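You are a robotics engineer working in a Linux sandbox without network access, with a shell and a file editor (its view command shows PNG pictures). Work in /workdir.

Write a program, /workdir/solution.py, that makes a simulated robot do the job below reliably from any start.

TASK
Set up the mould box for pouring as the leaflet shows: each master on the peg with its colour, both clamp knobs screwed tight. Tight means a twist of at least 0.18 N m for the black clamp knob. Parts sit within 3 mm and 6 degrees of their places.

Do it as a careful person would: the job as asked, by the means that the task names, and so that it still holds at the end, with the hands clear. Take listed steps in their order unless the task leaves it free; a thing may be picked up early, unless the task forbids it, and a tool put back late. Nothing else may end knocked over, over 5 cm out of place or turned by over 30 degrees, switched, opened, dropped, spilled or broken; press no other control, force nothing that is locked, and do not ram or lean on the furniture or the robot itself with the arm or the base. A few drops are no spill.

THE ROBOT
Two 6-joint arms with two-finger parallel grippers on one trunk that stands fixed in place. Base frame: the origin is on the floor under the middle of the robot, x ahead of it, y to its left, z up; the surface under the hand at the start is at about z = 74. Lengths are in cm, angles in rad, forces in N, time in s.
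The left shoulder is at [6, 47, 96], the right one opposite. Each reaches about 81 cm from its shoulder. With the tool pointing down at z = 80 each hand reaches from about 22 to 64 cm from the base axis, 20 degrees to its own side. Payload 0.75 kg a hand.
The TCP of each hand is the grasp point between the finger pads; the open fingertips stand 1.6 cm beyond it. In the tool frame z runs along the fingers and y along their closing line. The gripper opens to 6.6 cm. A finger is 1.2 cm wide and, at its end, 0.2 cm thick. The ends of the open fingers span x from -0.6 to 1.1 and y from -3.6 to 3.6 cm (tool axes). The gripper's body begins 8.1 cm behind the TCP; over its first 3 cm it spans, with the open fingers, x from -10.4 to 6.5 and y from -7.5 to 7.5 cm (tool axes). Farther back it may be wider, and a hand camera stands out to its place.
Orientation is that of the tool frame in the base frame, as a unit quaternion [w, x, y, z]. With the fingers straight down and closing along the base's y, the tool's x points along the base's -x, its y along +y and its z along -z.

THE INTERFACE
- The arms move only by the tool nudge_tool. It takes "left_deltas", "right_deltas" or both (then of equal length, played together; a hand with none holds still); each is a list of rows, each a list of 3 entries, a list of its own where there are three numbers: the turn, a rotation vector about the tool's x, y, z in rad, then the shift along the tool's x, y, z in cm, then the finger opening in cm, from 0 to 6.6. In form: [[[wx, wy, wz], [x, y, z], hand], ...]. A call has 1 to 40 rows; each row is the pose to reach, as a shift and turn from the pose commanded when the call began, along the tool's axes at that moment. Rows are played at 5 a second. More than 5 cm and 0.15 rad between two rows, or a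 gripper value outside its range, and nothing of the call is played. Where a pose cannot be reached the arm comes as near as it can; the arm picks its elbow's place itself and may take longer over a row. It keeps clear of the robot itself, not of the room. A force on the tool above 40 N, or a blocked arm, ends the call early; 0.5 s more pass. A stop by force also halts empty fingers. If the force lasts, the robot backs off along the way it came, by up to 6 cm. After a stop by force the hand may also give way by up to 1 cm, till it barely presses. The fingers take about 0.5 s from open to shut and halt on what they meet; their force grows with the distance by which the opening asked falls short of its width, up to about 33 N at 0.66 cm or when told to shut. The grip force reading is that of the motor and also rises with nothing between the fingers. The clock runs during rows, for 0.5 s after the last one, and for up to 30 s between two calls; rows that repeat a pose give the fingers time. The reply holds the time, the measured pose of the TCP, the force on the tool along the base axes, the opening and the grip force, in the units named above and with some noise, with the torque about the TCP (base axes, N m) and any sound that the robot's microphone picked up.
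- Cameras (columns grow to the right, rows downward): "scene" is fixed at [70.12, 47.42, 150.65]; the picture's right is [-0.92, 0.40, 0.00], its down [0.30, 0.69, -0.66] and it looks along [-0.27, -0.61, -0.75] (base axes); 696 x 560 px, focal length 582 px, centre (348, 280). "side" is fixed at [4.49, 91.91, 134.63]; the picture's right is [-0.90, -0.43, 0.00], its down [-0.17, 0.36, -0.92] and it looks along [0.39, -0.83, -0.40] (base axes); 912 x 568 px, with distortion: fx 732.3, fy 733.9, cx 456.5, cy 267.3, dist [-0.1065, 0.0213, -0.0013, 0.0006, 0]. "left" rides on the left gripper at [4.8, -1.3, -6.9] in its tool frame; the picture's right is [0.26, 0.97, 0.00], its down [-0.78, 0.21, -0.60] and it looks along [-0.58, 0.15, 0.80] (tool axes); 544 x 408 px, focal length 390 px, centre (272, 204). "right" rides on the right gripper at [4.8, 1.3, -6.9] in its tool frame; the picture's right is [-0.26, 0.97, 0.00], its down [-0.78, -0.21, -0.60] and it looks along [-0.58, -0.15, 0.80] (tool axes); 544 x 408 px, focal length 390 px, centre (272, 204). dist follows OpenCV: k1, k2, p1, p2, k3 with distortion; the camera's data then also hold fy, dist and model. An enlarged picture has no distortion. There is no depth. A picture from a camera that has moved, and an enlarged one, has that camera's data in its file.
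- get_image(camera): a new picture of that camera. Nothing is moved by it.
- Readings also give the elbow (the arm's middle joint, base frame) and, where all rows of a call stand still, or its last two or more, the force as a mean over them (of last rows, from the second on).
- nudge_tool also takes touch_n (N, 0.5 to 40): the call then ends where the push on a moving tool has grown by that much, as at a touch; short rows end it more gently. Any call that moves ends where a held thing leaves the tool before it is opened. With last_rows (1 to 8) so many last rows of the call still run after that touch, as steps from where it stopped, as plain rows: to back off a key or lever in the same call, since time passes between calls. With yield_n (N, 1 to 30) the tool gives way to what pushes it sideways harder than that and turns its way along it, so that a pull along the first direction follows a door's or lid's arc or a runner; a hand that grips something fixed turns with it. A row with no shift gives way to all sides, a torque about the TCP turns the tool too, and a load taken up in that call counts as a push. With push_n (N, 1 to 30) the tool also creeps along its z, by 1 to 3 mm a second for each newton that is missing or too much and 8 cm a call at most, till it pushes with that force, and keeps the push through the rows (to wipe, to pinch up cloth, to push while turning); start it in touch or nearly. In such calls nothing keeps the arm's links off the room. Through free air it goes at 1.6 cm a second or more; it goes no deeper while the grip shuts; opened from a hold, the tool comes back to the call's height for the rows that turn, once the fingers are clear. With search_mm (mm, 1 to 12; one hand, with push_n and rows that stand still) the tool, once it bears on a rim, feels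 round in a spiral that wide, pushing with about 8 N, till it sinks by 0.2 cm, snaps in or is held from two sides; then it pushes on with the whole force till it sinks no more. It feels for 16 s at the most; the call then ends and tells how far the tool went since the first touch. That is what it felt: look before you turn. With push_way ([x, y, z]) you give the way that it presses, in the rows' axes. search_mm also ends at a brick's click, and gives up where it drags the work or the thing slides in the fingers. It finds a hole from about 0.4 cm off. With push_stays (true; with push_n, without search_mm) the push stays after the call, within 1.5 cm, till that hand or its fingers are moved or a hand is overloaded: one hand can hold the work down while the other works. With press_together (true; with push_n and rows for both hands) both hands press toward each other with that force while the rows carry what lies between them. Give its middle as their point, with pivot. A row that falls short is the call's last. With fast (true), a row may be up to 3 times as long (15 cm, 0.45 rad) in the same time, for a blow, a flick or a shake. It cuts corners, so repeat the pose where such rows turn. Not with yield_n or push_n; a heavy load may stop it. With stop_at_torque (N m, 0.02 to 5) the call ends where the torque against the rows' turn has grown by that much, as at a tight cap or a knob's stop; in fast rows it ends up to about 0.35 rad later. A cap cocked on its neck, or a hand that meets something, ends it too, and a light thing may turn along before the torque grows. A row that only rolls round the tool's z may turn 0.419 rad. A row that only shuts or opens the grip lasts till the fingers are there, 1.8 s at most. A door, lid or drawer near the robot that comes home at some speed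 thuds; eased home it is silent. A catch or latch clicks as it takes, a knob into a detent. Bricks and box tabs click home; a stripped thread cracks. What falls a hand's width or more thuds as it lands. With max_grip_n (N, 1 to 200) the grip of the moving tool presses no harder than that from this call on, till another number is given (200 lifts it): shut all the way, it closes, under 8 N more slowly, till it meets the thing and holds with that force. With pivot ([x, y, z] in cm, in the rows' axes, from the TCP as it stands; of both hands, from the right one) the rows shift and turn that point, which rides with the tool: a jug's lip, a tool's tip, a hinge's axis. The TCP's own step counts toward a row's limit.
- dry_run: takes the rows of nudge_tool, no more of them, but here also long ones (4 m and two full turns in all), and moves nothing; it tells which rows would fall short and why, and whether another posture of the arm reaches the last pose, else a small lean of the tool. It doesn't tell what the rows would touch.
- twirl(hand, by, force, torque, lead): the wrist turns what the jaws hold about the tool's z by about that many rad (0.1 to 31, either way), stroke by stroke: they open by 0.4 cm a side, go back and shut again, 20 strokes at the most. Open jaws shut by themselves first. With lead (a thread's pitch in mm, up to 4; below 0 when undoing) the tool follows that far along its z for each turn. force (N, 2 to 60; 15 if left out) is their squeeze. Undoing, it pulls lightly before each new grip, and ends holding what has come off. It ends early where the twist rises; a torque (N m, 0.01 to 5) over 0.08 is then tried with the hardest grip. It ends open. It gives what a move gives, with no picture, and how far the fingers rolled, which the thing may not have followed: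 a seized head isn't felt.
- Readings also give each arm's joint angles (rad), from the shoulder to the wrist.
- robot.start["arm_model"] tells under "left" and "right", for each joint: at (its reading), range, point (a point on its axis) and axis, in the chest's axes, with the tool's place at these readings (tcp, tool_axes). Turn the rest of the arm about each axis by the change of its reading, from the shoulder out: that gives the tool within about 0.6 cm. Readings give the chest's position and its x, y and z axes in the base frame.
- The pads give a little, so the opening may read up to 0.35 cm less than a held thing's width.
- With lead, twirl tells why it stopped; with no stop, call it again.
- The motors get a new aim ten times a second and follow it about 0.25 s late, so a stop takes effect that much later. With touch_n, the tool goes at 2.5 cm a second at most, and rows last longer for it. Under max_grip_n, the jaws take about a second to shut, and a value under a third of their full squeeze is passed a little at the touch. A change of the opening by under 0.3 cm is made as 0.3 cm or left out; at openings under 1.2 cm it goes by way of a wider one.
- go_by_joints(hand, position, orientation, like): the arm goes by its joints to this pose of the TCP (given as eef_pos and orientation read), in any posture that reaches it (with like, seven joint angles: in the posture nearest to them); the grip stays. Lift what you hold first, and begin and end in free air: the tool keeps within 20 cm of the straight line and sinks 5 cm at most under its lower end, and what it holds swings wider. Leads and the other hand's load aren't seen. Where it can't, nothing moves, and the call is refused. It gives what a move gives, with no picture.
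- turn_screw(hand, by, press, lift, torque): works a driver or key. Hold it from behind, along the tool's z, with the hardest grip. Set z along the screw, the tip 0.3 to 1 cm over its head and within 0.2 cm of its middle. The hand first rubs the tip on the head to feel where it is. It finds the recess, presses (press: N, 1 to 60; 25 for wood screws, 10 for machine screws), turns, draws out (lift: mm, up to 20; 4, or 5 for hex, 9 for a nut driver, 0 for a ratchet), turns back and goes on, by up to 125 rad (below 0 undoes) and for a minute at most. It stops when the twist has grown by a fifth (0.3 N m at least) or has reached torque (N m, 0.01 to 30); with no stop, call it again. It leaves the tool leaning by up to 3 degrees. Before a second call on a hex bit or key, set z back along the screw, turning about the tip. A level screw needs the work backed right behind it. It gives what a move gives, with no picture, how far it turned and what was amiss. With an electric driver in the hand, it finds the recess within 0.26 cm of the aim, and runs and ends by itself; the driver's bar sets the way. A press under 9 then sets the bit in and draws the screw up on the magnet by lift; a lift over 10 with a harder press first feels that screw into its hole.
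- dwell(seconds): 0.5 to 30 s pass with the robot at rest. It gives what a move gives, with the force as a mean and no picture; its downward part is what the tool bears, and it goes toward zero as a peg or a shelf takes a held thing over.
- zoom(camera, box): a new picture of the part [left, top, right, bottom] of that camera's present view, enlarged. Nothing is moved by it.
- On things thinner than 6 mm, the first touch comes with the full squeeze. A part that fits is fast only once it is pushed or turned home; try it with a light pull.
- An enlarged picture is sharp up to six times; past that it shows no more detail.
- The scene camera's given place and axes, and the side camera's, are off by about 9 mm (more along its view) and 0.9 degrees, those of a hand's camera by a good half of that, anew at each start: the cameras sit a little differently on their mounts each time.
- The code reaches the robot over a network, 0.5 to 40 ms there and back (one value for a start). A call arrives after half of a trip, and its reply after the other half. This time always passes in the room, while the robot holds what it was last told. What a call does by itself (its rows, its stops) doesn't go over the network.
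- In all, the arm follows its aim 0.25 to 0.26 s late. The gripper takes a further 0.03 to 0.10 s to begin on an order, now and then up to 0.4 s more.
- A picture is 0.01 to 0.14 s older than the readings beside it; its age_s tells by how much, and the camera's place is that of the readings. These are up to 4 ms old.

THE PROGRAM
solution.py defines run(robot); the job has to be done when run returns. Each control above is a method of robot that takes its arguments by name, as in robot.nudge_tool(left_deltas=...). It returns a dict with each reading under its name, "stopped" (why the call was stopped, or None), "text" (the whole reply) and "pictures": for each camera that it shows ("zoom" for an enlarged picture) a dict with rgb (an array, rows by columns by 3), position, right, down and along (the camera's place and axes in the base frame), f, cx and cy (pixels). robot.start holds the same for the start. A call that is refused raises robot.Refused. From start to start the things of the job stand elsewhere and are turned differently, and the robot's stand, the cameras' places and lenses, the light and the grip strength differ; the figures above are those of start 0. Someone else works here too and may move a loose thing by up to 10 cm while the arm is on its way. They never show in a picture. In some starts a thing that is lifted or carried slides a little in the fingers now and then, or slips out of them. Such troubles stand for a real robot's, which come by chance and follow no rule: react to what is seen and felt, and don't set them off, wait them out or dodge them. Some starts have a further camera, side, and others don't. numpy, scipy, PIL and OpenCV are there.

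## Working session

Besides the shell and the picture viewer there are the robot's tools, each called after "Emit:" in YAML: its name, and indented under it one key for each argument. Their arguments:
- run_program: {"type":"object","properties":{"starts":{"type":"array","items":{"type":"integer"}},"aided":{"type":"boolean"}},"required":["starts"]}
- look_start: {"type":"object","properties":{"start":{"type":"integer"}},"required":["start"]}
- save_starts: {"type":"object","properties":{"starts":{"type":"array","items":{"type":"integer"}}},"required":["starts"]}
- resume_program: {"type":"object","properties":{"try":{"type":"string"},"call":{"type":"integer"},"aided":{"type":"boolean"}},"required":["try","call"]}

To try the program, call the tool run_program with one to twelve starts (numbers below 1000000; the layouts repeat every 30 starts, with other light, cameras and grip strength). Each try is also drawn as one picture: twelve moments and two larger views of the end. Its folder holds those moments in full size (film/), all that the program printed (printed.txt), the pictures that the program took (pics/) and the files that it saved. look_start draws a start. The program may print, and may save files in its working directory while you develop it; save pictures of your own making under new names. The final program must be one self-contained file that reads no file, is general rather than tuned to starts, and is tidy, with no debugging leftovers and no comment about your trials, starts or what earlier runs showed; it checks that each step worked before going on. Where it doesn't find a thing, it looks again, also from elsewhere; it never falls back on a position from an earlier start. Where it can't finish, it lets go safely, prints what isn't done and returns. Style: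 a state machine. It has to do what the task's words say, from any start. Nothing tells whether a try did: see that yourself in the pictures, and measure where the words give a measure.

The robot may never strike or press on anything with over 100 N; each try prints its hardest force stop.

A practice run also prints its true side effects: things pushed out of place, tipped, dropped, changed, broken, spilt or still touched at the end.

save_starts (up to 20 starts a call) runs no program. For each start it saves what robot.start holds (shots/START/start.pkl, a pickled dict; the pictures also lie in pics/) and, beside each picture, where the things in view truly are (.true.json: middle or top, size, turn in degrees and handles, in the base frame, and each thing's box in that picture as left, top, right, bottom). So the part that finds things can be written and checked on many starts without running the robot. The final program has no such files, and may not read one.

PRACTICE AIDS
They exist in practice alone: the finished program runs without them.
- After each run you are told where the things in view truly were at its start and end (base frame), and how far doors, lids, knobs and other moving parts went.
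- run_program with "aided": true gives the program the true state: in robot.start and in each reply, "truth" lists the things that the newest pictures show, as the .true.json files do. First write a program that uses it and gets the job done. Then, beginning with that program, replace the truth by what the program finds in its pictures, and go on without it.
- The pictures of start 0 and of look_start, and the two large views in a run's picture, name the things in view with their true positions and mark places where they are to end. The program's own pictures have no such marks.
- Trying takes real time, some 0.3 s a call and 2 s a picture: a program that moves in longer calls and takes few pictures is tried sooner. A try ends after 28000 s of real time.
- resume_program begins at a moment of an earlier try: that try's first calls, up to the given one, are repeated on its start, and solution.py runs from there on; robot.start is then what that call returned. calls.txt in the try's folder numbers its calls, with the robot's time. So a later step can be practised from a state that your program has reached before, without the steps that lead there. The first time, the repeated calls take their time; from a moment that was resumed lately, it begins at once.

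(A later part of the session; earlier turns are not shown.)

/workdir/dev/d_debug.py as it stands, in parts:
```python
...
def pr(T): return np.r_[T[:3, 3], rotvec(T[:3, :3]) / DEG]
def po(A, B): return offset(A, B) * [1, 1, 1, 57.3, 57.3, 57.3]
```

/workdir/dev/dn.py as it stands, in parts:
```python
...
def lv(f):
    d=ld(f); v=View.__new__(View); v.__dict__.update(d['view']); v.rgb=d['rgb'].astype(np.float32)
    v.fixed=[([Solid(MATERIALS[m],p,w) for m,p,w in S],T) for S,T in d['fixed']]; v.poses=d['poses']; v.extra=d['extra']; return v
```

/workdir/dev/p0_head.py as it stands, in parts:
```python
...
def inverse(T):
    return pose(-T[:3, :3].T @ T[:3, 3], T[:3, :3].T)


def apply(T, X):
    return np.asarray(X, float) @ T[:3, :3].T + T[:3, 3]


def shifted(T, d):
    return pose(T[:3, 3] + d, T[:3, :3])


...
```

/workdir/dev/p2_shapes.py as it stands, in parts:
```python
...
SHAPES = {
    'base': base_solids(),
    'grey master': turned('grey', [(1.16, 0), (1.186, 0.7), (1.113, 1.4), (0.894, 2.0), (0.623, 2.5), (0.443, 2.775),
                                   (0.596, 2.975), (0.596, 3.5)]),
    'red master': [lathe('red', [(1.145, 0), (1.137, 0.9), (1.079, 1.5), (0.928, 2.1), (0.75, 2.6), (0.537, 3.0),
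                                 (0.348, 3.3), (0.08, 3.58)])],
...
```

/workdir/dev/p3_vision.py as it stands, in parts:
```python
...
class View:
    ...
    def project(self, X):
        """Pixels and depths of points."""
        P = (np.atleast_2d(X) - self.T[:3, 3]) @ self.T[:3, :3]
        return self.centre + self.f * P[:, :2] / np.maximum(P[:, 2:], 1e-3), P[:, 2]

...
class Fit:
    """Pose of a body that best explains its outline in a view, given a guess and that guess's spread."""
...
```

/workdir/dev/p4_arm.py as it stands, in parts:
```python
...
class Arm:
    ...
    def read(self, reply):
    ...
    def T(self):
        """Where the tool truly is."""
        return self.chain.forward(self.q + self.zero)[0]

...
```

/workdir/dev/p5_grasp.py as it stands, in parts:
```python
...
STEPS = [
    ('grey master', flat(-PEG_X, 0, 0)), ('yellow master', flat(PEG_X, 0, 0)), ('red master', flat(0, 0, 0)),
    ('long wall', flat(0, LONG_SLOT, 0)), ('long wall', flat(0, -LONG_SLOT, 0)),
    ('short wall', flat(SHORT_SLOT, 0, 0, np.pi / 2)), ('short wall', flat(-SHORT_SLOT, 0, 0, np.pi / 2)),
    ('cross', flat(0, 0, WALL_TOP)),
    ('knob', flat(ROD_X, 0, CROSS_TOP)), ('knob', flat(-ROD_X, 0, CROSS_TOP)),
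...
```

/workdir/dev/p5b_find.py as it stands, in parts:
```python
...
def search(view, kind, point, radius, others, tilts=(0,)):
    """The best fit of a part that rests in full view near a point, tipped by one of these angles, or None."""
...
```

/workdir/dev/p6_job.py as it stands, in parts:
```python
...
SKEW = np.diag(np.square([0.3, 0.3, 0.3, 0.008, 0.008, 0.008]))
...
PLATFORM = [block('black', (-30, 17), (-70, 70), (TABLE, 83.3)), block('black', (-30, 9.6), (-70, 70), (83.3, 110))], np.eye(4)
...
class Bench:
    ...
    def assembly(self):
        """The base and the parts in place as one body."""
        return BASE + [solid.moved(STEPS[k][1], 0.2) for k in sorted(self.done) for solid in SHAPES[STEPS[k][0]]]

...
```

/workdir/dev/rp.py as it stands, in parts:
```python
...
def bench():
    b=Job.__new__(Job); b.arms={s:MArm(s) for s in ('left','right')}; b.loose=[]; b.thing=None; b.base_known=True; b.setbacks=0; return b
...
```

View /workdir/pics/a.png

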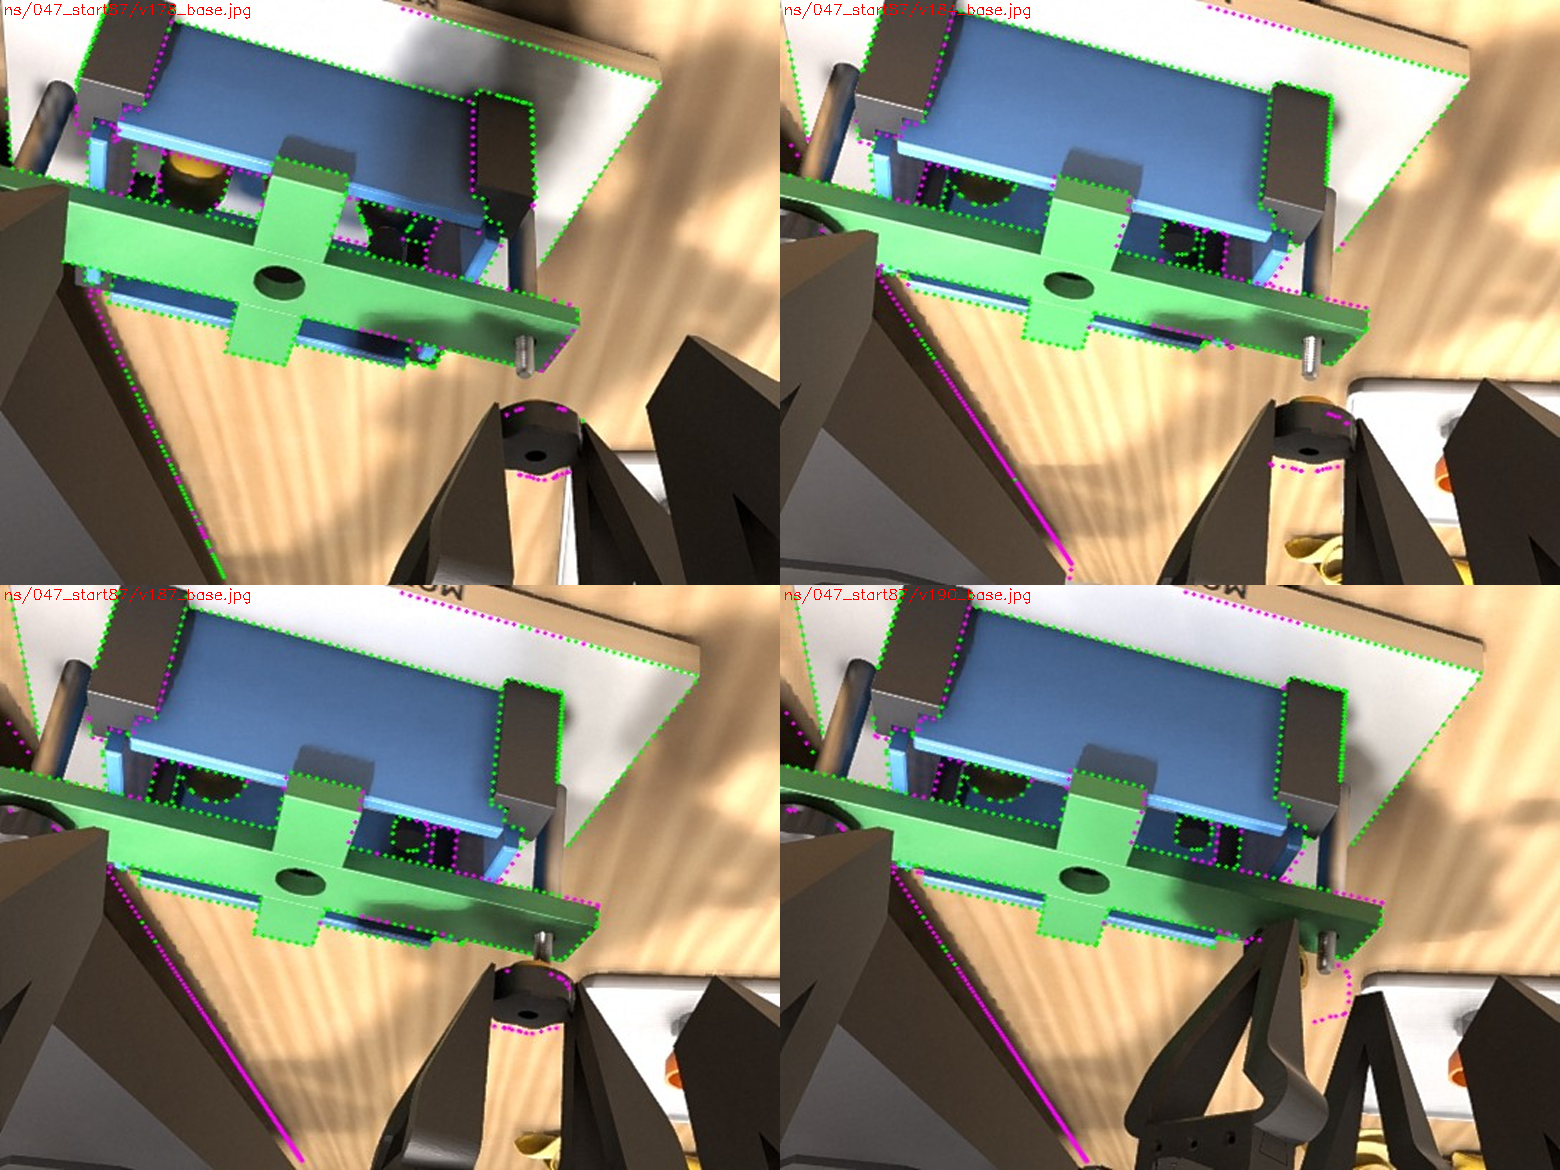

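```bash
cd /workdir; cat > dev/pk.py <<'E'
import glob,re,sys
import numpy as np
def nums(s): return list(map(float,re.findall(r'-?\d+\.?\d*(?:e-?\d+)?',s)))
rows=[]
for f in sorted(g for a in sys.argv[2:] for g in glob.glob(f'/workdir/runs/{a}*/log.txt')):
    cur=None; nb=None; ms=None
    for l in open(f):
        m=re.search(r'near base (\S+) (\d+)',l)
        if m: nb=(float(m[1]),int(m[2]))
        m=re.search(r'(?:measure \D+|slid\? )\[(.*?)\]',l)
        if m and 'measure' in l: ms=nums(m[1])
        m=re.search(r'PECK (\D+) (\d+) \[(.*?)\] \[(.*?)\] -> \[(.*?)\] \[(.*?)\]',l)
        if m: cur=dict(run=f.split('/')[-2],kind=m[1],att=int(m[2]),z0=nums(m[4])[2],z1=nums(m[5])[2],F=nums(m[6])[2],deeper=0,nb0=nb,ms0=ms); rows.append(cur)
        m=re.search(r'deeper \[(.*?)\] \[(.*?)\]',l)
        if m and cur: cur['F']=nums(m[2])[2]; cur['deeper']=1
        m=re.search(r'SEEN \[(.*?)\] depth \[(.*?)\] true \[(.*?)\]',l)
        if m and cur and 'res' not in cur and ('seen' not in cur or cur['deeper']==1):
            cur['seen']=min(nums(m[2])); cur['true']=nums(m[3])[:3]; cur['nb']=nb; cur['ms']=ms; cur['xy']=nums(m[1])[:2]
            if cur['deeper']==1: cur['deeper']=2
        if cur and 'res' not in cur and '== ' in l: cur['res']=l.split()[2]
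for r in rows:
    if sys.argv[1] in r['kind'] and 'seen' in r:
        print(r['run'][:3]+r['run'][9:],r['kind'][:5],r['att'],'went %.2f'%(r['z0']-r['z1']),'of %.2f'%(r['z0']+.75-1.4) if r['kind']=='knob' else '','F %4.1f'%r['F'],'D' if r['deeper'] else '','seen %.2f'%r['seen'],'true',r['true'],'nb',r['nb0'][0],r['nb'][0],r['ms0'],r.get('res','')[:4])
E
python3 dev/pk.py knob 035 036 037 047 | tr -d ',' | cut -c1-130
```

```text
03563 knob 0 went 0.53 of 0.45 F  9.2  seen 0.90 true [-0.02 0.08 0.6] nb 0.826 0.903 [0.95 0.89] seat
03563 knob 0 went 1.15 of 1.06 F  3.4  seen 0.88 true [0.07 0.01 0.6] nb 0.839 0.815 [0.82 1.0] seat
03564 knob 0 went 1.30 of 1.26 F  1.8  seen 0.87 true [0.12 0.05 0.6] nb 0.865 0.842 [0.87 1.0] seat
03564 knob 0 went 0.89 of 1.34 F  0.5  seen 0.25 true [-0.09 0.1 0.9] nb 0.562 0.752 [0.97 0.33] 
03564 knob 1 went 0.49 of 1.00 F  5.0  seen 0.21 true [-0.02 0.03 1.1] nb 0.687 0.688 [0.99 1.0] 
03564 knob 2 went 1.00 of 1.56 F  1.9  seen 0.26 true [-0.02 0.17 1.0] nb 0.668 0.717 [0.96 1.0] 
03564 knob 3 went 0.88 of 1.40 F  7.4  seen 0.04 true [-0.17 -0.25 1.4] nb 0.715 0.71 [0.97 1.0] reco
03564 knob 0 went 0.73 of 0.73 F  0.3  seen 0.68 true [0.02 -0.03 0.7] nb 0.781 0.761 [0.97 0.77] seat
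03565 knob 0 went 1.23 of 1.14 F  6.6  seen 0.93 true [-0.01 0.0 0.6] nb 0.773 0.78 [0.99 1.0] seat
03565 knob 0 went 0.46 of 1.40 F 13.0  seen 1.49 true [-0.01 -0.1 0.0] nb 0.816 0.83 [0.57 1.0] seat
03566 knob 0 went 0.95 of 1.11 F  1.5  seen 0.51 true [0.08 0.0 1.0] nb 0.695 0.749 [0.93 0.61] seat
03566 knob 0 went 0.28 of 1.45 F 17.0  seen -0.25 true [-0.04 -0.04 0.3] nb 0.732 0.7 [0.66 0.7] reco
03566 knob 0 went 0.53 of 1.59 F 13.3  seen 1.28 true [-0.04 -0.04 0.3] nb 0.679 0.691 [0.66 0.62] seat
03569 knob 0 went 1.10 of 1.05 F  2.2  seen 0.86 true [-0.13 0.01 0.6] nb 0.754 0.781 [0.96 0.97] seat
03569 knob 0 went 1.28 of 1.10 F  4.9  seen 0.95 true [-0.04 -0.09 0.6] nb 0.778 0.812 [1.0 1.0] seat
03663 knob 0 went 1.02 of 1.12 F  1.4  seen 0.69 true [-0.03 0.08 0.7] nb 0.841 0.829 [0.97 0.86] seat
03663 knob 0 went 1.01 of 1.21 F  2.6  seen 0.56 true [0.04 -0.1 0.9] nb 0.837 0.829 [0.85 0.75] seat
03665 knob 0 went 1.36 of 1.07 F  4.5  seen 1.01 true [0.06 -0.09 0.6] nb 0.682 0.728 [0.97 1.0] seat
03665 knob 0 went 1.23 of 1.19 F  3.7  seen 0.82 true [-0.01 -0.06 0.6] nb 0.836 0.861 [0.85 1.0] seat
03666 knob 0 went 0.82 of 0.83 F  1.1  seen 0.91 true [0.04 -0.05 0.6] nb 0.712 0.766 [0.95] seat
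03666 knob 0 went 1.13 of 1.06 F  3.5  seen 0.86 true [-0.0 0.07 0.6] nb 0.872 0.854 [0.79 0.88] seat
03668 knob 0 went 1.15 of 1.06 F  5.6  seen 0.78 true [-0.02 -0.05 0.6] nb 0.825 0.85 [0.86 1.0] seat
03668 knob 0 went 1.01 of 0.92 F  2.4  seen 0.90 true [0.11 0.02 0.6] nb 0.817 0.816 [0.91 0.83] seat
03669 knob 0 went 0.81 of 0.66 F  0.7  seen 0.95 true [-0.11 0.02 0.6] nb 0.728 0.772 [0.97 1.0] seat
03669 knob 0 went 1.32 of 1.20 F  2.4  seen 0.92 true [-0.04 -0.08 0.6] nb 0.769 0.833 [0.88 1.0] seat
03670 knob 0 went 1.30 of 1.24 F  4.5  seen 0.87 true [0.12 -0.08 0.6] nb 0.837 0.838 [0.83 1.0] seat
03670 knob 0 went 1.19 of 1.07 F  2.9  seen 0.93 true [0.01 0.01 0.6] nb 0.8 0.772 [0.94] seat
03771 knob 0 went 1.30 of 1.25 F  1.3  seen 0.69 true [-0.06 -0.0 0.6] nb 0.826 0.804 [0.99 0.78] seat
03771 knob 0 went 1.15 of 1.09 F  3.2  seen 0.85 true [0.06 0.02 0.6] nb 0.831 0.848 [0.92 1.0] seat
03772 knob 0 went 0.98 of 0.91 F  6.7  seen 0.83 true [0.03 0.14 0.6] nb 0.751 0.823 [0.71 1.0] seat
03772 knob 0 went 0.97 of 1.07 F  3.6  seen 0.67 true [0.1 0.04 0.7] nb 0.986 0.708 [0.95 1.0] seat
03774 knob 0 went 1.13 of 1.17 F  1.6  seen 0.79 true [0.13 0.04 0.6] nb 0.872 0.832 [0.95 1.0] seat
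03774 knob 0 went 0.90 of 1.04 F  2.0  seen 0.59 true [0.1 -0.03 0.7] nb 0.841 0.86 [0.93 1.0] seat
03775 knob 0 went 1.15 of 1.08 F  1.9  seen 0.88 true [0.04 0.05 0.6] nb 0.83 0.875 [0.89 0.83] seat
03775 knob 0 went 1.42 of 1.35 F  1.7  seen 0.87 true [0.07 -0.01 0.6] nb 0.887 0.893 [0.83 1.0] seat
03776 knob 0 went 1.24 of 1.22 F  1.9  seen 0.77 true [0.06 -0.01 0.6] nb 0.823 0.811 [0.76 1.0] seat
03776 knob 0 went 1.41 of 1.42 F  1.5  seen 0.71 true [-0.02 -0.05 0.7] nb 0.812 0.858 [0.91 0.67] seat
04784 knob 0 went 1.37 of 1.23 F  0.6  seen 0.89 true [0.06 -0.01 0.6] nb 0.794 0.814 [0.85 0.95] seat
04784 knob 0 went 1.23 of 1.18 F  3.3  seen 0.85 true [-0.01 -0.06 0.6] nb 0.833 0.8 [0.8 1.0] seat
04785 knob 0 went 1.04 of 0.96 F  3.7  seen 0.83 true [-0.01 -0.01 0.6] nb 0.875 0.859 [0.83 1.0] seat
04785 knob 0 went 0.67 of 1.25 F  9.6  seen 0.20 true [-0.07 0.0 0.6] nb 0.742 0.899 [0.96 1.0] 
04785 knob 1 went 1.65 of 1.70 F  1.7  seen 0.76 true [0.08 -0.02 0.6] nb 0.908 0.851 [0.99 1.0] seat
04786 knob 0 went 1.32 of 1.26 F  3.8  seen 0.87 true [0.09 -0.0 0.6] nb 0.85 0.798 [0.81 0.91] seat
04786 knob 0 went 1.15 of 1.27 F  1.4  seen 0.70 true [0.09 -0.01 0.7] nb 0.864 0.828 [0.93 1.0] seat
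04787 knob 0 went 1.47 of 1.40 F  5.0  seen 0.88 true [0.13 0.0 0.6] nb 0.823 0.781 [0.85 1.0] seat
04787 knob 0 went 0.47 of 1.08 F 14.5  seen 0.36 true [0.32 0.33 1.3] nb 0.501 0.606 [0.84 0.6] seat
04788 knob 0 went 1.26 of 1.18 F  2.8  seen 0.86 true [0.03 -0.04 0.6] nb 0.824 0.835 [0.8 0.67] seat
04788 knob 0 went 1.21 of 1.10 F  3.5  seen 0.93 true [-0.02 -0.08 0.6] nb 0.773 0.79 [0.96 0.97] seat
04789 knob 0 went 1.29 of 1.18 F  2.7  seen 0.88 true [0.04 0.08 0.6] nb 0.843 0.821 [0.81 1.0] seat
04789 knob 0 went 0.40 of 1.03 F  4.7 D seen 0.94 true [0.0 -0.03 0.6] nb 0.76 0.826 [0.94 0.88] seat
```

```bash
cd /workdir; python3 dev/pk.py "" 036 037 047 | tr -d ',' | awk '{for(i=1;i<=NF;i++){if($i=="F")F=$(i+1); if($i=="seen")s=$(i+1)}; if((F>6.5 && s>0.3)||(s>0.3&&s<0.5))print}' | cut -c1-130; cat dev/rp.py | head -30; cat dev/p3_vision.py
```

```text
03668 yello 0 went 1.13  F  7.1  seen 0.83 true [-0.11 -0.01 0.0] nb 0.989 0.949 [0.87 0.82] seat
03668 long  0 went 1.13  F  1.3  seen 0.41 true [0.02 0.03 3.7] nb 0.865 0.916 [0.84 0.9] seat
03670 yello 0 went 1.44  F  1.1  seen 0.45 true [-0.09 0.08 0.0] nb 0.979 0.942 [1.0 0.61] seat
03772 knob 0 went 0.98 of 0.91 F  6.7  seen 0.83 true [0.03 0.14 0.6] nb 0.751 0.823 [0.71 1.0] seat
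03775 grey  0 went 1.05  F  1.2  seen 0.49 true [0.05 0.1 0.3] nb 0.972 0.949 [0.97 0.22] seat
03776 yello 0 went 0.99  F 10.3 D seen 0.35 true [0.01 -0.0 0.0] nb 0.975 0.961 [0.92 1.0] 
03776 yello 0 went 1.04  F  1.2  seen 0.47 true [0.05 0.13 0.2] nb 0.964 0.942 [0.93 1.0] seat
04787 knob 0 went 0.47 of 1.08 F 14.5  seen 0.36 true [0.32 0.33 1.3] nb 0.501 0.606 [0.84 0.6] seat
04788 yello 0 went 1.07  F  7.5  seen 0.77 true [0.09 0.04 0.0] nb 0.949 0.989 [0.91 0.97] seat
04788 long  2 went 0.87  F  2.5  seen 0.49 true [-0.12 0.08 3.7] nb 0.795 0.811 [0.87 1.0] seat
# offline replay of measure
import re,sys,os
exec(open('/workdir/dev/dn.py').read())
np.set_printoptions(precision=2,suppress=True,linewidth=220)
def show(*a,**k): pass
VERB=[0]
def note(*a):
    if VERB[0]: print('     ',*[round(float(x),2) if isinstance(x,(float,np.floating)) else x for x in a])
def nums(s): return np.array([float(x) for x in re.findall(r'-?\d+\.?\d*(?:e-?\d+)?',s)])
def cases(run):
    d=glob.glob(f'/workdir/runs/{run}*')[0]; v=0; out=[]; side=None; seat=None; state=None; fresh=False; cur=None
    for l in open(d+'/log.txt'):
        t,l=l.strip().split(' ',1)
        m=re.match(r'== (\w+) call \d+ cpu \d+ v(\d+)',l)
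        if m: state=m[1]; v=int(m[2]); continue
        if l.startswith('plan '): side='left' if ' left ' in l else 'right'; fresh=True
        if l.startswith('plan '): dz=0
        if l.startswith('in hand'): s=nums(l); dz=s[5]*(s[1]>0.6)
        if l.startswith('seat '): s=nums(l); seat=flat(*s[:3],s[5]*DEG); rise=s[6]
        if l.startswith('base '): vb=v; v+=1
        if l.startswith('measure '):
            cur=dict(dz=dz,run=run,dir=d,t=float(t),vb=vb,v=v,side=side,seat=seat,placed=state=='check',fresh=fresh,truth=None,old=None,kind=re.match(r'measure ([a-z ]+?) \[',l)[1]); v+=2; fresh=False; out.append(cur)
        if (l.startswith('SEEN') or l.startswith('CHECK')) and 'true [' in l:
            cur['truth']=nums(l.split('true')[1]); cur['old']=nums(l[l.index('['):l.index(']')])
    return out
class MArm:
    def __init__(s,side): s.side=side; s.skew=np.zeros(3); s.sign=1 if side=='left' else -1
    def look(s,*a): return s.view
def bench():
    b=Job.__new__(Job); b.arms={s:MArm(s) for s in ('left','right')}; b.loose=[]; b.thing=None; b.base_known=True; b.setbacks=0; return b
# ---------------------------------------------------------------- pictures

WIDE = (20, 10, 5, 3, 3)


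class View:
    """A picture with its camera's pose, and the bodies that ride in front of that camera."""

    def __init__(self, picture, T, fixed):
        self.rgb = np.asarray(picture['rgb'], np.float32)
        self.size = np.array(self.rgb.shape[1::-1])
        self.f = float(picture['f'])
        self.centre = np.array([picture['cx'], picture['cy']]) - 0.5
        self.T, self.fixed = T, fixed

    def project(self, X):
        """Pixels and depths of points."""
        P = (np.atleast_2d(X) - self.T[:3, 3]) @ self.T[:3, :3]
        return self.centre + self.f * P[:, :2] / np.maximum(P[:, 2:], 1e-3), P[:, 2]

    def rays(self, pixels):
        d = (np.atleast_2d(pixels) - self.centre) / self.f
        return np.c_[d, np.ones(len(d))] @ self.T[:3, :3].T

    def on_level(self, pixels, z):
        rays = self.rays(pixels)
        return self.T[:3, 3] + rays * ((z - self.T[2, 3]) / rays[:, 2:])

    def holds(self, pixels, margin=0):
        return ((pixels >= margin) & (pixels <= self.size - 1 - margin)).all(-1)

    def cast(self, pixels, bodies):
        """Depth and material of the nearest solid at these pixels."""
        rays = self.rays(pixels)
        depth = np.full(len(rays), np.inf)
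        material = np.full(len(rays), NOTHING)
        for solids, T in bodies:
            origin, local = apply(inverse(T), self.T[:3, 3]), rays @ T[:3, :3]
            for solid in solids:
                corners, z = self.project(apply(T, solid.points))
                near = np.nonzero(((pixels >= corners.min(0)) & (pixels <= corners.max(0))).all(1) | (z.min() < 0.1))[0]
                if len(near):
                    t = solid.distance(origin, local[near])
                    first = t < depth[near]
                    depth[near[first]], material[near[first]] = t[first], solid.material
        return depth, material

    def hidden(self):
        """Mask of the pixels that the hands cover."""
        coarse = np.mgrid[0:self.size[1]:4, 0:self.size[0]:4][::-1].transpose(1, 2, 0)
        covered = self.cast(coarse.reshape(-1, 2) + 1.5, self.fixed)[1].reshape(coarse.shape[:2]) != NOTHING
        return cv2.resize(cv2.dilate(covered.astype(np.uint8), np.ones((3, 3))), tuple(self.size)) > 0

    def logs(self):
        """The smoothed picture in log R, G, B, undefined behind the hands."""
        return np.where(self.hidden[..., None], np.float32('nan'), np.log(cv2.GaussianBlur(self.rgb, (0, 0), 1.2) + 12))

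    def coloured(self, material):
        """Mask of the pixels that have a material's colour."""
        red, yellow = self.logs[..., 0] - self.logs[..., 1], self.logs[..., 1] - self.logs[..., 2]
        if material in ('grey', 'black'):
            light = np.nan_to_num(self.logs.mean(2))
            dark = cv2.morphologyEx(light, cv2.MORPH_CLOSE, np.ones((int(self.f / 6),) * 2)) - light
            return (np.abs(red) < 0.16) & (np.abs(yellow) < 0.2) & (dark > 0.25)
        return {'red': (red > 0.5) & (yellow < 0.42), 'orange': (red > 0.4) & (yellow > 0.42),
                'yellow': (red < 0.35) & (yellow > 0.5), 'green': (red < -0.2) & (yellow > 0.08),
                'blue': (red < -0.12) & (yellow < -0.12)}[material]

    def sample(self, pixels):
        pixels = pixels.astype(np.float32)
        return cv2.remap(self.rgb, pixels[..., 0], pixels[..., 1], cv2.INTER_LINEAR, borderMode=cv2.BORDER_REPLICATE)


class Outline:
    """Points on the visible outline of a body in one view, each with the contrast expected across it."""

    def __init__(self, view, solids, T, others=(), spacing=4.0, margin=4):
        self.view = view
        eye = apply(inverse(T), view.T[:3, 3])
        rows = [np.zeros((0, 11))]
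        for solid in solids:
            if solid.weight > 0:
                rows.append(self.rim(solid, T, eye, spacing))
        rows = np.vstack(rows)
        X = apply(T, rows[:, :3])
        pixel, depth = view.project(X)
        along = unit(view.project(X + 0.01 * rows[:, 3:6] @ T[:3, :3].T)[0] - pixel)
        normal = along[:, ::-1] * [1, -1]
        outward = view.project(X + 0.01 * rows[:, 6:9] @ T[:3, :3].T)[0] - pixel
        normal *= np.sign((normal * outward).sum(1))[:, None]
        keep = view.holds(pixel, margin) & (depth > 1)
        rows, pixel, normal, depth = rows[keep], pixel[keep], normal[keep], depth[keep]
        scene = [(solids, T), *others, *view.fixed]
        probes = np.vstack([pixel - 0.3 * normal, pixel - 2.5 * normal, pixel + 0.7 * normal, pixel + 3 * normal])
        far, seen = (a.reshape(4, -1) for a in view.cast(probes, scene))
        own = rows[:, 9].astype(int)
        keep = (seen[0] == own) & (seen[1] == own) & (seen[2] != own) & (seen[3] == seen[2]) & (far[2] > depth - 0.25)
        keep &= seen[2] != MATERIALS.index('finger')
        keep &= (seen[2] != MATERIALS.index('steel')) | (own < MATERIALS.index('black'))
        self.points, self.weight = rows[keep, :3], rows[keep, 10]
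        self.pixel, self.normal = pixel[keep], normal[keep]
        own, beyond = own[keep], seen[2][keep]
        self.mix = np.where((own < beyond)[:, None, None], MIX[own], -MIX[np.minimum(beyond, NOTHING - 1)])

    def rim(self, solid, T, eye, spacing):
        """Evenly spread points of a solid's silhouette: place, tangent, outward way, material, weight."""
        first, second = solid.sides
        edge = (first[:, :3] @ eye + first[:, 3] > 0) != (second[:, :3] @ eye + second[:, 3] > 0)
        a, b = solid.ends[0][edge], solid.ends[1][edge]
        ends = [self.view.project(apply(T, e))[0] for e in (a, b)]
        length = np.minimum(np.linalg.norm(ends[0] - ends[1], axis=1), 1500) + 1e-6
        total = np.cumsum(length)
        at = np.arange(spacing / 2, length.sum(), spacing)
        i = np.searchsorted(total, at)
        share = ((total[i] - at) / length[i])[:, None]
        outward = unit(first[edge, :3] + second[edge, :3])
        return np.c_[a[i] * share + b[i] * (1 - share), unit(b - a)[i], outward[i],
                     np.full(len(i), solid.material), np.full(len(i), solid.weight)]

    def search(self, reach):
        """Finds, across the outline, the edges in the picture that have the expected contrast."""
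        steps = np.arange(-reach - 4, reach + 5)
        line = self.pixel[:, None] + steps[None, :, None] * self.normal[:, None]
        side = (self.normal[:, ::-1] * [1, -1])[:, None]
        colour = sum(self.view.sample(line + k * side) for k in (-1, 0, 1)) / 3
        smooth = (colour[:, :-2] + 2 * colour[:, 1:-1] + colour[:, 2:]) / 4
        slope = np.linalg.norm(smooth[:, 2:] - smooth[:, :-2], axis=2)
        slope /= 2 + 0.12 * np.minimum(smooth[:, 1:-1].mean(2), 100)
        tone = np.log(colour + 12) @ self.mix
        drop = (tone[:, 1:-7] + tone[:, 2:-6] - tone[:, 6:-2] - tone[:, 7:-1]).max(2) / 2
        before, here, after = slope[:, 1:-3], slope[:, 2:-2], slope[:, 3:-1]
        peak = (here > before) & (here >= after) & self.view.holds(line[:, 4:-4], 2)
        self.strength = np.clip((drop - 0.15) / 0.6, 0, 1) * np.minimum(here, 1) * peak
        self.edges = steps[4:-4] + 0.5 * (before - after) / np.minimum(before - 2 * here + after, -1e-6) * peak

    def follow(self, T):
        """For the body at T: how far each point has moved outward, and the slope of that by the pose."""
        X = apply(T, self.points)
        pixel, depth = self.view.project(X)
        aside = (self.normal * (pixel - self.view.centre)).sum(1)
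        slope = (np.c_[self.view.f * self.normal, -aside] / depth[:, None]) @ self.view.T[:3, :3].T
        return ((pixel - self.pixel) * self.normal).sum(1), np.c_[slope, np.cross(X - T[:3, 3], slope)]

    def match(self, T, scale):
        """For the body at T: the gap to the likeliest edge, how much it counts, and its slope by the pose."""
        shift, slope = self.follow(T)
        gaps = self.edges - shift[:, None]
        merit = self.strength / (1 + (gaps / scale) ** 2) ** 2
        best = np.arange(len(gaps)), merit.argmax(1)
        return gaps[best], merit[best], slope


def scales(reach):
    """The shrinking gaps, in pixels, within which an edge counts while a fit settles."""
    return np.geomspace(reach * 0.8, max(reach / 4, 1.2), 7)


class Fit:
    """Pose of a body that best explains its outline in a view, given a guess and that guess's spread."""

    def __init__(self, view, solids, guess, spread, others=(), reaches=WIDE, start=None):
        prior = np.diag(1 / np.square(spread)) if np.ndim(spread) == 1 else np.linalg.inv(spread)
        self.view, self.T = view, guess if start is None else start
        self.information, self.support, self.count = prior, 0.0, 0
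        self.points, self.hits = np.zeros((0, 3)), np.zeros(0, bool)
        for reach in reaches:
            outline = Outline(view, solids, self.T, others)
            if not len(outline.points):
                return
            outline.search(reach)
            for scale in scales(reach):
                gap, merit, slope = outline.match(self.T, scale)
                weighted = slope.T * merit * outline.weight / scale ** 2
                self.information = weighted @ slope + prior
                self.T = moved(self.T, np.linalg.solve(self.information, weighted @ gap - prior @ offset(self.T, guess)))
        self.points, self.hits = outline.points, (np.abs(gap) < 1.5) & (merit > 0.08)
        self.count, self.support = len(gap), float(self.hits @ outline.weight / outline.weight.sum())


def best_of(fits):
    return max(fits, key=lambda fit: fit.support, default=None)


def tempered(view, T, information):
    """The factor by which a view's information on a pose shrinks because its errors are not all independent."""
    ray = T[:3, 3] - view.T[:3, 3]
    noise = np.diag(np.square([0.02, 0.02, 0.02, 0.004, 0.004, 0.004]))
    noise[:3, :3] += 0.012 ** 2 * np.outer(ray, ray)
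    return np.linalg.inv(np.eye(6) / 0.15 + information @ noise)


class PairFit:
    """Pose of a part from a near and a far view at once, given a guess and that guess's spread.

    The far view may be off against the near one by a motion about the part, slip, whose covariance is doubt.
    """

    LINKS = np.eye(6, 12), np.c_[np.eye(6), np.eye(6)]

    def __init__(self, views, solids, guess, spread, doubt, others):
        self.guess, self.prior, self.x = guess, np.linalg.inv(block_diag(spread, doubt)), np.zeros(12)
        for reach in WIDE:
            outlines = [Outline(view, solids, moved(guess, link @ self.x), others) for view, link in zip(views, self.LINKS)]
            self.terms = [(outline, link) for outline, link in zip(outlines, self.LINKS) if len(outline.points) >= 8]
            for outline, _ in self.terms:
                outline.search(reach)
            for scale in scales(reach):
                self.step(scale)
        self.step(scale, temper=True)
        self.T, self.slip = moved(guess, self.x[:6]), self.x[6:]
        self.support, self.least = np.mean(self.supports or 0.0), min(self.supports, default=0.0)
        self.far = self.supports[-1] if len(outlines[1].points) >= 8 else 0.0

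    def step(self, scale, temper=False):
        information, pull, self.supports = self.prior.copy(), -self.prior @ self.x, []
        for outline, link in self.terms:
            T = moved(self.guess, link @ self.x)
            gap, merit, slope = outline.match(T, scale)
            weighted = slope.T * merit * outline.weight / scale ** 2
            if temper:
                weighted = tempered(outline.view, T, weighted @ slope) @ weighted
            information += link.T @ weighted @ slope @ link
            pull += link.T @ weighted @ gap
            self.supports.append(np.mean((np.abs(gap) < 1.8) & (merit > 0.04)))
        self.x += np.linalg.solve(information, pull)


def promise(view, solids, T, others):
    """The information on a body's pose that a view can be expected to give."""
    outline = Outline(view, solids, T, others)
    slope = outline.follow(T)[1] / 1.6
    information = slope.T * outline.weight @ slope
    return tempered(view, T, information) @ information


def sweep(view, solids, guess, radius, yaws=(0.0,), count=3, least=-1.0):
    """The best few poses on a level grid round the guess, by the contrast along the outline."""
    bare = copy.copy(view)
    bare.fixed = []
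    pixel_size = max(view.project(guess[:3, 3])[1][0], 5) / view.f
    step = max(4 * pixel_size, radius / 25)
    gap = step / pixel_size
    axis = np.arange(-int(radius / step) - 1, int(radius / step) + 2) * step
    grid = np.array([(x, y, 0) for x in axis for y in axis if np.hypot(x, y) <= radius + step])
    found = []
    for yaw in yaws:
        T = moved(guess, np.array([0, 0, 0, 0, 0, yaw]))
        outline = Outline(bare, solids, T, margin=-2000)
        pick = np.arange(0, len(outline.points), len(outline.points) // 150 + 1)
        if len(pick) < 8:
            continue
        X = apply(T, outline.points[pick])[None] + grid[:, None]
        pixels = view.project(X.reshape(-1, 3))[0].reshape(len(grid), -1, 2)
        inner, outer = (cv2.remap(view.logs, (pixels + k * outline.normal[pick]).astype(np.float32), None, cv2.INTER_NEAREST,
                                  borderValue=(np.nan,) * 3) for k in (-gap, gap))
        drop = np.clip(np.einsum('gpc,pcm->gpm', inner - outer, outline.mix[pick]).max(2) / 0.7, -0.5, 1)
        score = np.nan_to_num(drop, nan=0.15) @ outline.weight[pick] / outline.weight[pick].sum()
        found += [(score[i], yaw, grid[i], shifted(T, grid[i])) for i in np.argsort(-score)[:60]]
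    best = []
    for entry in sorted(found, key=lambda e: -e[0]):
        if len(best) < count and entry[0] > least and all(norm(entry[2] - b[2]) > 3 * step or abs(entry[1] - b[1]) > 0.3 for b in best):
            best.append(entry)
    return [entry[3] for entry in best]


def seeds(view, material, spacing, known):
    """Points over the table where the picture shows a material's colour that the known bodies don't explain."""
    room = cv2.distanceTransform(view.coloured(material).astype(np.uint8), cv2.DIST_L2, 3)
    same = [MATERIALS.index(m) for m in (('grey', 'black', 'steel', 'finger') if material in ('grey', 'black') else (material,))]
    while room.max() > 1.9:
        pixel = np.array(np.unravel_index(room.argmax(), room.shape)[::-1], float)
        point = view.on_level(pixel, TABLE + 1.8)[0]
        distance = view.project(point)[1][0]
        scale = view.f / np.clip(distance, 10, 80)
        thick = room.max() > scale * (0.15 if spacing > 3 else 0.35)
        fresh = view.cast(pixel[None], known)[1][0] not in same
        cv2.circle(room, (int(pixel[0]), int(pixel[1])), int(scale * (spacing if fresh else 1)), 0, -1)
        if thick and fresh and 5 < distance < 70 and 18.5 < point[0] < 71 and abs(point[1]) < 70:
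            yield point


def filling(view, solids, T, others):
    """Which share of a body is in plain view, and which share of that has the body's colour."""
    corners = view.project(apply(T, np.vstack([s.points for s in solids])))[0]
    pixels = np.stack(np.meshgrid(*np.linspace(corners.min(0), corners.max(0), 24).T), -1).reshape(-1, 2)
    depth = view.cast(pixels, [(solids, T)])[0]
    plain = np.isfinite(depth) & view.holds(pixels) & (view.cast(pixels, [*others, *view.fixed])[0] > depth)
    x, y = pixels[plain].round().astype(int).T
    coloured = view.coloured(MATERIALS[solids[0].material])[y, x]
    return plain.sum() / max(np.isfinite(depth).sum(), 1), coloured.sum() / max(len(x), 1)
```

```bash
cd /workdir; cat dev/dn.py; sed -n 30,70p dev/rp.py; cat dev/p2_shapes.py | head -60
```

```text
import sys,pickle,glob,time
sys.path.insert(0,'/workdir/dev')
for f in ('p0_head','p1_solid','p2_shapes','p3_vision','p4_arm','p5_grasp','p5b_find','p6_job','p7_states'): exec(open(f'/workdir/dev/{f}.py').read())
_s=open('/workdir/dev/dl.py').read(); exec(_s[_s.index('from mont'):])
def note(*a): print(*a)
def pr(T): return np.r_[T[:3, 3], rotvec(T[:3, :3]) / DEG]
def po(A, B): return offset(A, B) * [1, 1, 1, 57.3, 57.3, 57.3]
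def carried(S,T): return [Solid(MATERIALS[s.material],apply(T,s.points),s.weight) for s in S]
def lv(f):
    d=ld(f); v=View.__new__(View); v.__dict__.update(d['view']); v.rgb=d['rgb'].astype(np.float32)
    v.fixed=[([Solid(MATERIALS[m],p,w) for m,p,w in S],T) for S,T in d['fixed']]; v.poses=d['poses']; v.extra=d['extra']; return v
    b=Job.__new__(Job); b.arms={s:MArm(s) for s in ('left','right')}; b.loose=[]; b.thing=None; b.base_known=True; b.setbacks=0; return b
def setup(b,c):
    f=lambda n,name: f"{c['dir']}/v{n:03d}_{name}.pkl"
    far,near=lv(f(c['vb'],'base')),lv(f(c['v'],'near'))
    arm=b.arms[c['side']]; w=b.other(arm); kind,guess,arm.T=near.extra
    arm.view,w.view=near,far; w.T=far.fixed[0][1]
    arm.width=2*np.abs(near.fixed[0][0][0].points[:,1]).min(); far.fixed=far.fixed[:1]
    B=near.poses[1]; b.done=set(range(len(near.poses)-2)); b.step=len(b.done); b.seat=c['seat']; b.worker=arm
    if c['fresh'] or b.thing is None or b.thing.kind!=kind:
        if kind=='cup' and not c['placed']: guess=shifted(guess,-c['dz']*UP)
        b.thing=Thing(kind,guess); b.thing.held=inverse(arm.T)@guess; b.loose=[b.thing]
    b.thing.arm=None if c['placed'] else arm; b.thing.placed=c['placed']
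    b.base=B; b.see_base=lambda view,others: collections.namedtuple('F','T')(view.poses[0])
    return arm
def err(c,P):
    k=c['kind']; e=apply(P,middle(k))[:2]-c['truth'][:2]
    foot=min(apply(P,s.points)[:,2].min() for s in SHAPES[k])
    if k=='cup':
        R=P[:3,:3]@turn((c['truth'][5]*DEG-yaw_of(P))*UP); foot=apply(P,middle(k))[2]-np.abs(R[2])@[2.1,2.1,1.8]+0.07
    return np.r_[e,foot-c['truth'][2],wrap(yaw_of(P)-c['truth'][5]*DEG,np.pi)/DEG if KINDS[k].half else 0]
def oldP(c): return pose(c['old'][:3],turn(c['old'][3:]*DEG))
RUNS=['033_start45','033_start46','033_start60','033_start61']+[f'034_start{k}' for k in range(62,70)]+[f'035_start{k}' for k in (63,64,65,66,68,69)]+[f'036_start{k}' for k in (63,65,66,68,69,70)]
if __name__=='__main__':
    E=collections.defaultdict(list)
    for r in RUNS:
        for c in cases(r):
            if c['truth'] is not None: E[c['kind'].replace('grey ','').replace('red ','').replace('yellow ',''),c['placed']].append(err(c,oldP(c)))
    for k,e in E.items():
        e=np.abs(e); print(k,len(e),'med',np.median(e,0),'p90',np.percentile(e,90,axis=0),'max',e.max(0))
def turned(material, profile, **options):
    """A body of revolution that need not be convex, as a stack of frustums."""
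    return [lathe(material, pair, **options) for pair in zip(profile, profile[1:])]


@functools.lru_cache(maxsize=None)
def finger_solids(opening):
    """Both fingers in the tool frame."""
    tip = np.array([(-0.065, 0, 1.6), (0.925, 0, 1.6), (-0.065, 0.177, 1.6), (0.925, 0.177, 1.6)])
    foot = np.array([(-2.3, 0.62, -4.5), (2.62, 0.62, -4.5), (-2.01, 2.5, -4.5), (2.1, 2.904, -4.5)])
    waist = 0.85 * tip + 0.15 * foot
    root = [(x, y, z) for x, z in ((-1.8, -3.3), (2.1, -3.3), (-2.7, -6.5), (3.1, -4.6), (3.1, -6.5)) for y in (0.85, 2.9)]
    return [Solid('finger', [(x, side * (y + opening / 2), z) for x, y, z in points], weight)
            for side in (-1, 1) for points, weight in (([*tip, *waist], 1.0), ([*waist, *foot], 1.0), (root, 0.0))]


HAND_BODY = [block('finger', (-3.2, 6.0), (-7.5, 7.5), (-15, -8.1)), block('finger', (-10.6, -3.2), (-2.6, 2.6), (-15, -8.1)),
             block('finger', (3.8, 6.5), (-2.4, 2.4), (-9, -6.2)), lathe('finger', [(4.5, -24), (4.5, -15)], facets=8)]
ROLLING_HAND = [lathe('finger', [(11, -18), (11, -8.1)], facets=12)]


def nominal_mount(side):
    """The hand camera's pose in the tool frame, as built."""
    s = 1 if side == 'left' else -1
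    axes = np.array([[0.2563 * s, -0.7757, -0.5767], [0.9666, 0.2057 * s, 0.1529 * s], [0, -0.5966, 0.8025]])
    return pose((4.8, -1.29 * s, -6.95), Rotation.from_matrix(axes).as_matrix())


# The base's frame: origin in the middle of the plate's top, x from the grey peg to the yellow one.
TABLE, TRAY, PLATE = 74.0, 74.4, 75.4
PEG_X, PEG_TOP, POST_TOP, WALL_TOP = 3.42, 0.92, 4.44, 5.2
ROD_X, ROD_TOP, CROSS_TOP = 8.45, 7.4, 6.0
LONG_SLOT, SHORT_SLOT = 3.83, 6.045


def base_solids():
    solids = [block('plate', (-10.32, 10.32), (-6.6, 6.6), (-0.02, 0), 0.3),
              lathe('red', [(1.44, 0), (1.44, 0.05)]), lathe('yellow', [(1.44, 0), (1.44, 0.05)], PEG_X),
              lathe('grey', [(1.44, 0), (1.44, 0.05)], -PEG_X, weight=0)]
    post = [((4.975, 5.726), (2.762, 3.504)), ((4.975, 6.82), (4.156, 4.604)),
            ((6.364, 6.82), (2.762, 4.604)), ((5.567, 6.82), (3.35, 4.604))]
    for sx in (-1, 1):
        for sy in (-1, 1):
            solids += [block('black', np.multiply(xs, sx), np.multiply(ys, sy), (0, POST_TOP)) for xs, ys in post]
        solids += [lathe('steel', [(0.5, 0), (0.5, WALL_TOP)], sx * ROD_X, weight=0, facets=12),
                   lathe('steel', [(0.3, WALL_TOP), (0.3, ROD_TOP)], sx * ROD_X, weight=0, facets=12)]
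    return solids + [lathe('steel', [(0.4, 0), (0.4, PEG_TOP)], x, weight=0, facets=12) for x in (-PEG_X, 0, PEG_X)]


def knob_solids():
    """A brass hub under a grip that is round below and has six lobes on top."""
    rings = [(0.6, 1.366, 1.415), (1.525, 1.278, 1.46), (1.6, 1.214, 1.396)]
    lobe = [(-0.4, 0.06), (-0.22, 0.61), (-0.08, 1), (0.08, 1), (0.22, 0.61), (0.4, 0.06)]
    solids = [lathe('black', [(valley, z) for z, valley, _ in rings])]
    for k in range(3):
        points = [(valley + share * (tip - valley), a + n * np.pi / 3, z)
                  for z, valley, tip in rings for n in (k, k + 3) for a, share in lobe]
        solids.append(Solid('black', [(r * np.cos(a), r * np.sin(a), z) for r, a, z in points]))
    return solids + [lathe('steel', [(0.68, 0), (0.68, 0.6)], weight=0, facets=12)]
```

```bash
cd /workdir/dev; cat > n1.py <<'E'
exec(open('/workdir/dev/rp.py').read())
d='/workdir/runs/047_start87/'
ims=[]
for n in (179,185):
    near=lv(d+f'v{n}_near.pkl')
    b=bench(); B=near.poses[1]; b.done=set(range(len(near.poses)-2)); b.base=B
    kind,guess,armT=near.extra
    part=(SHAPES['knob'],near.poses[0])
    A=b.assembly()
    res=[]
    for dd in itertools.product((-0.8,0,0.8),repeat=3):
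        f=Fit(near,A,B,SKEW,[part,PLATFORM],start=shifted(B,dd)); res.append(f)
    res.sort(key=lambda f:-f.support)
    for f in res[:3]+res[10:11]: print(n,round(f.support,2),f.count,po(f.T,B),pr(inverse(f.T@STEPS[9][1])@near.poses[0]))
    f=res[0]
    im=np.clip(near.rgb,0,255).astype(np.uint8)[:,:,::-1].copy(); im=cv2.resize(im,None,fx=2,fy=2)
    u=near.project(apply(f.T,f.points))[0]
    for p,h in zip(u,f.hits): cv2.circle(im,tuple(np.round(p*2+0.5).astype(int)),2,(0,255,0) if h else (255,0,255),-1)
    ims.append(im[:520])
cv2.imwrite('/workdir/pics/a.png',np.vstack(ims))
E
python3 n1.py
```

```text
('master', False) 161 med [0.03 0.03 0.13 0.  ] p90 [0.1  0.09 0.22 0.  ] max [0.16 0.15 0.45 0.  ]
('master', True) 72 med [0.03 0.03 0.12 0.  ] p90 [0.07 0.08 0.18 0.  ] max [0.15 0.1  0.22 0.  ]
('long wall', False) 222 med [0.06 0.13 0.16 0.24] p90 [0.28 0.3  0.32 0.82] max [40.76  9.55  7.41 43.97]
('long wall', True) 50 med [0.02 0.04 0.05 0.2 ] p90 [0.09 0.16 0.09 0.56] max [40.79  9.46  0.95 45.5 ]
('short wall', False) 156 med [0.05 0.08 0.1  0.3 ] p90 [0.24 0.23 0.37 1.03] max [ 3.88  4.04  6.05 89.96]
('short wall', True) 45 med [0.05 0.06 0.03 0.36] p90 [0.1  0.14 0.13 0.6 ] max [0.82 0.85 1.15 4.74]
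('cross', False) 49 med [0.04 0.03 0.12 0.2 ] p90 [0.07 0.1  0.26 0.45] max [0.21 0.13 0.35 0.96]
('cross', True) 21 med [0.02 0.02 0.05 0.1 ] p90 [0.05 0.07 0.07 0.86] max [0.07 0.09 0.08 0.93]
('knob', False) 149 med [0.08 0.08 0.17 0.  ] p90 [0.25 0.21 2.39 0.  ] max [0.48 0.77 2.84 0.  ]
('cup', False) 75 med [0.09 0.06 0.19 0.  ] p90 [0.2  0.14 0.46 0.  ] max [0.28 0.21 0.71 0.  ]
('cup', True) 16 med [0.04 0.04 0.03 0.  ] p90 [0.09 0.08 0.07 0.  ] max [0.13 0.11 0.13 0.  ]
('knob', True) 22 med [0.05 0.06 0.12 0.  ] p90 [0.09 0.12 0.22 0.  ] max [0.16 0.14 1.47 0.  ]
179 0.56 160 [ 0.37 -0.05  0.2  -0.03  0.11 -0.22] [ -0.71   0.09   3.1   -0.01   0.59 -58.73]
179 0.55 160 [ 0.37 -0.05  0.21 -0.01  0.11 -0.2 ] [ -0.71   0.09   3.1    0.     0.6  -58.76]
179 0.54 160 [ 0.36 -0.02  0.17 -0.03  0.08 -0.21] [ -0.73   0.12   3.13   0.01   0.56 -58.75]
179 0.52 158 [ 0.36 -0.02  0.16 -0.03  0.08 -0.19] [ -0.74   0.12   3.14   0.02   0.56 -58.77]
185 0.64 160 [ 0.15 -0.32  0.55  0.02 -0.   -0.46] [ -0.31  -0.29   2.48  -0.22   0.15 -59.52]
185 0.63 159 [ 0.15 -0.31  0.55  0.02  0.01 -0.48] [ -0.31  -0.29   2.49  -0.22   0.15 -59.5 ]
185 0.52 163 [ 0.58 -0.26  0.13  0.03 -0.09  0.  ] [  0.07  -0.04   2.89  -0.14   0.09 -59.98]
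185 0.5 166 [-0.01 -0.02  0.04  0.05  0.01 -0.13] [ -0.55  -0.01   3.    -0.2    0.17 -59.84]
```

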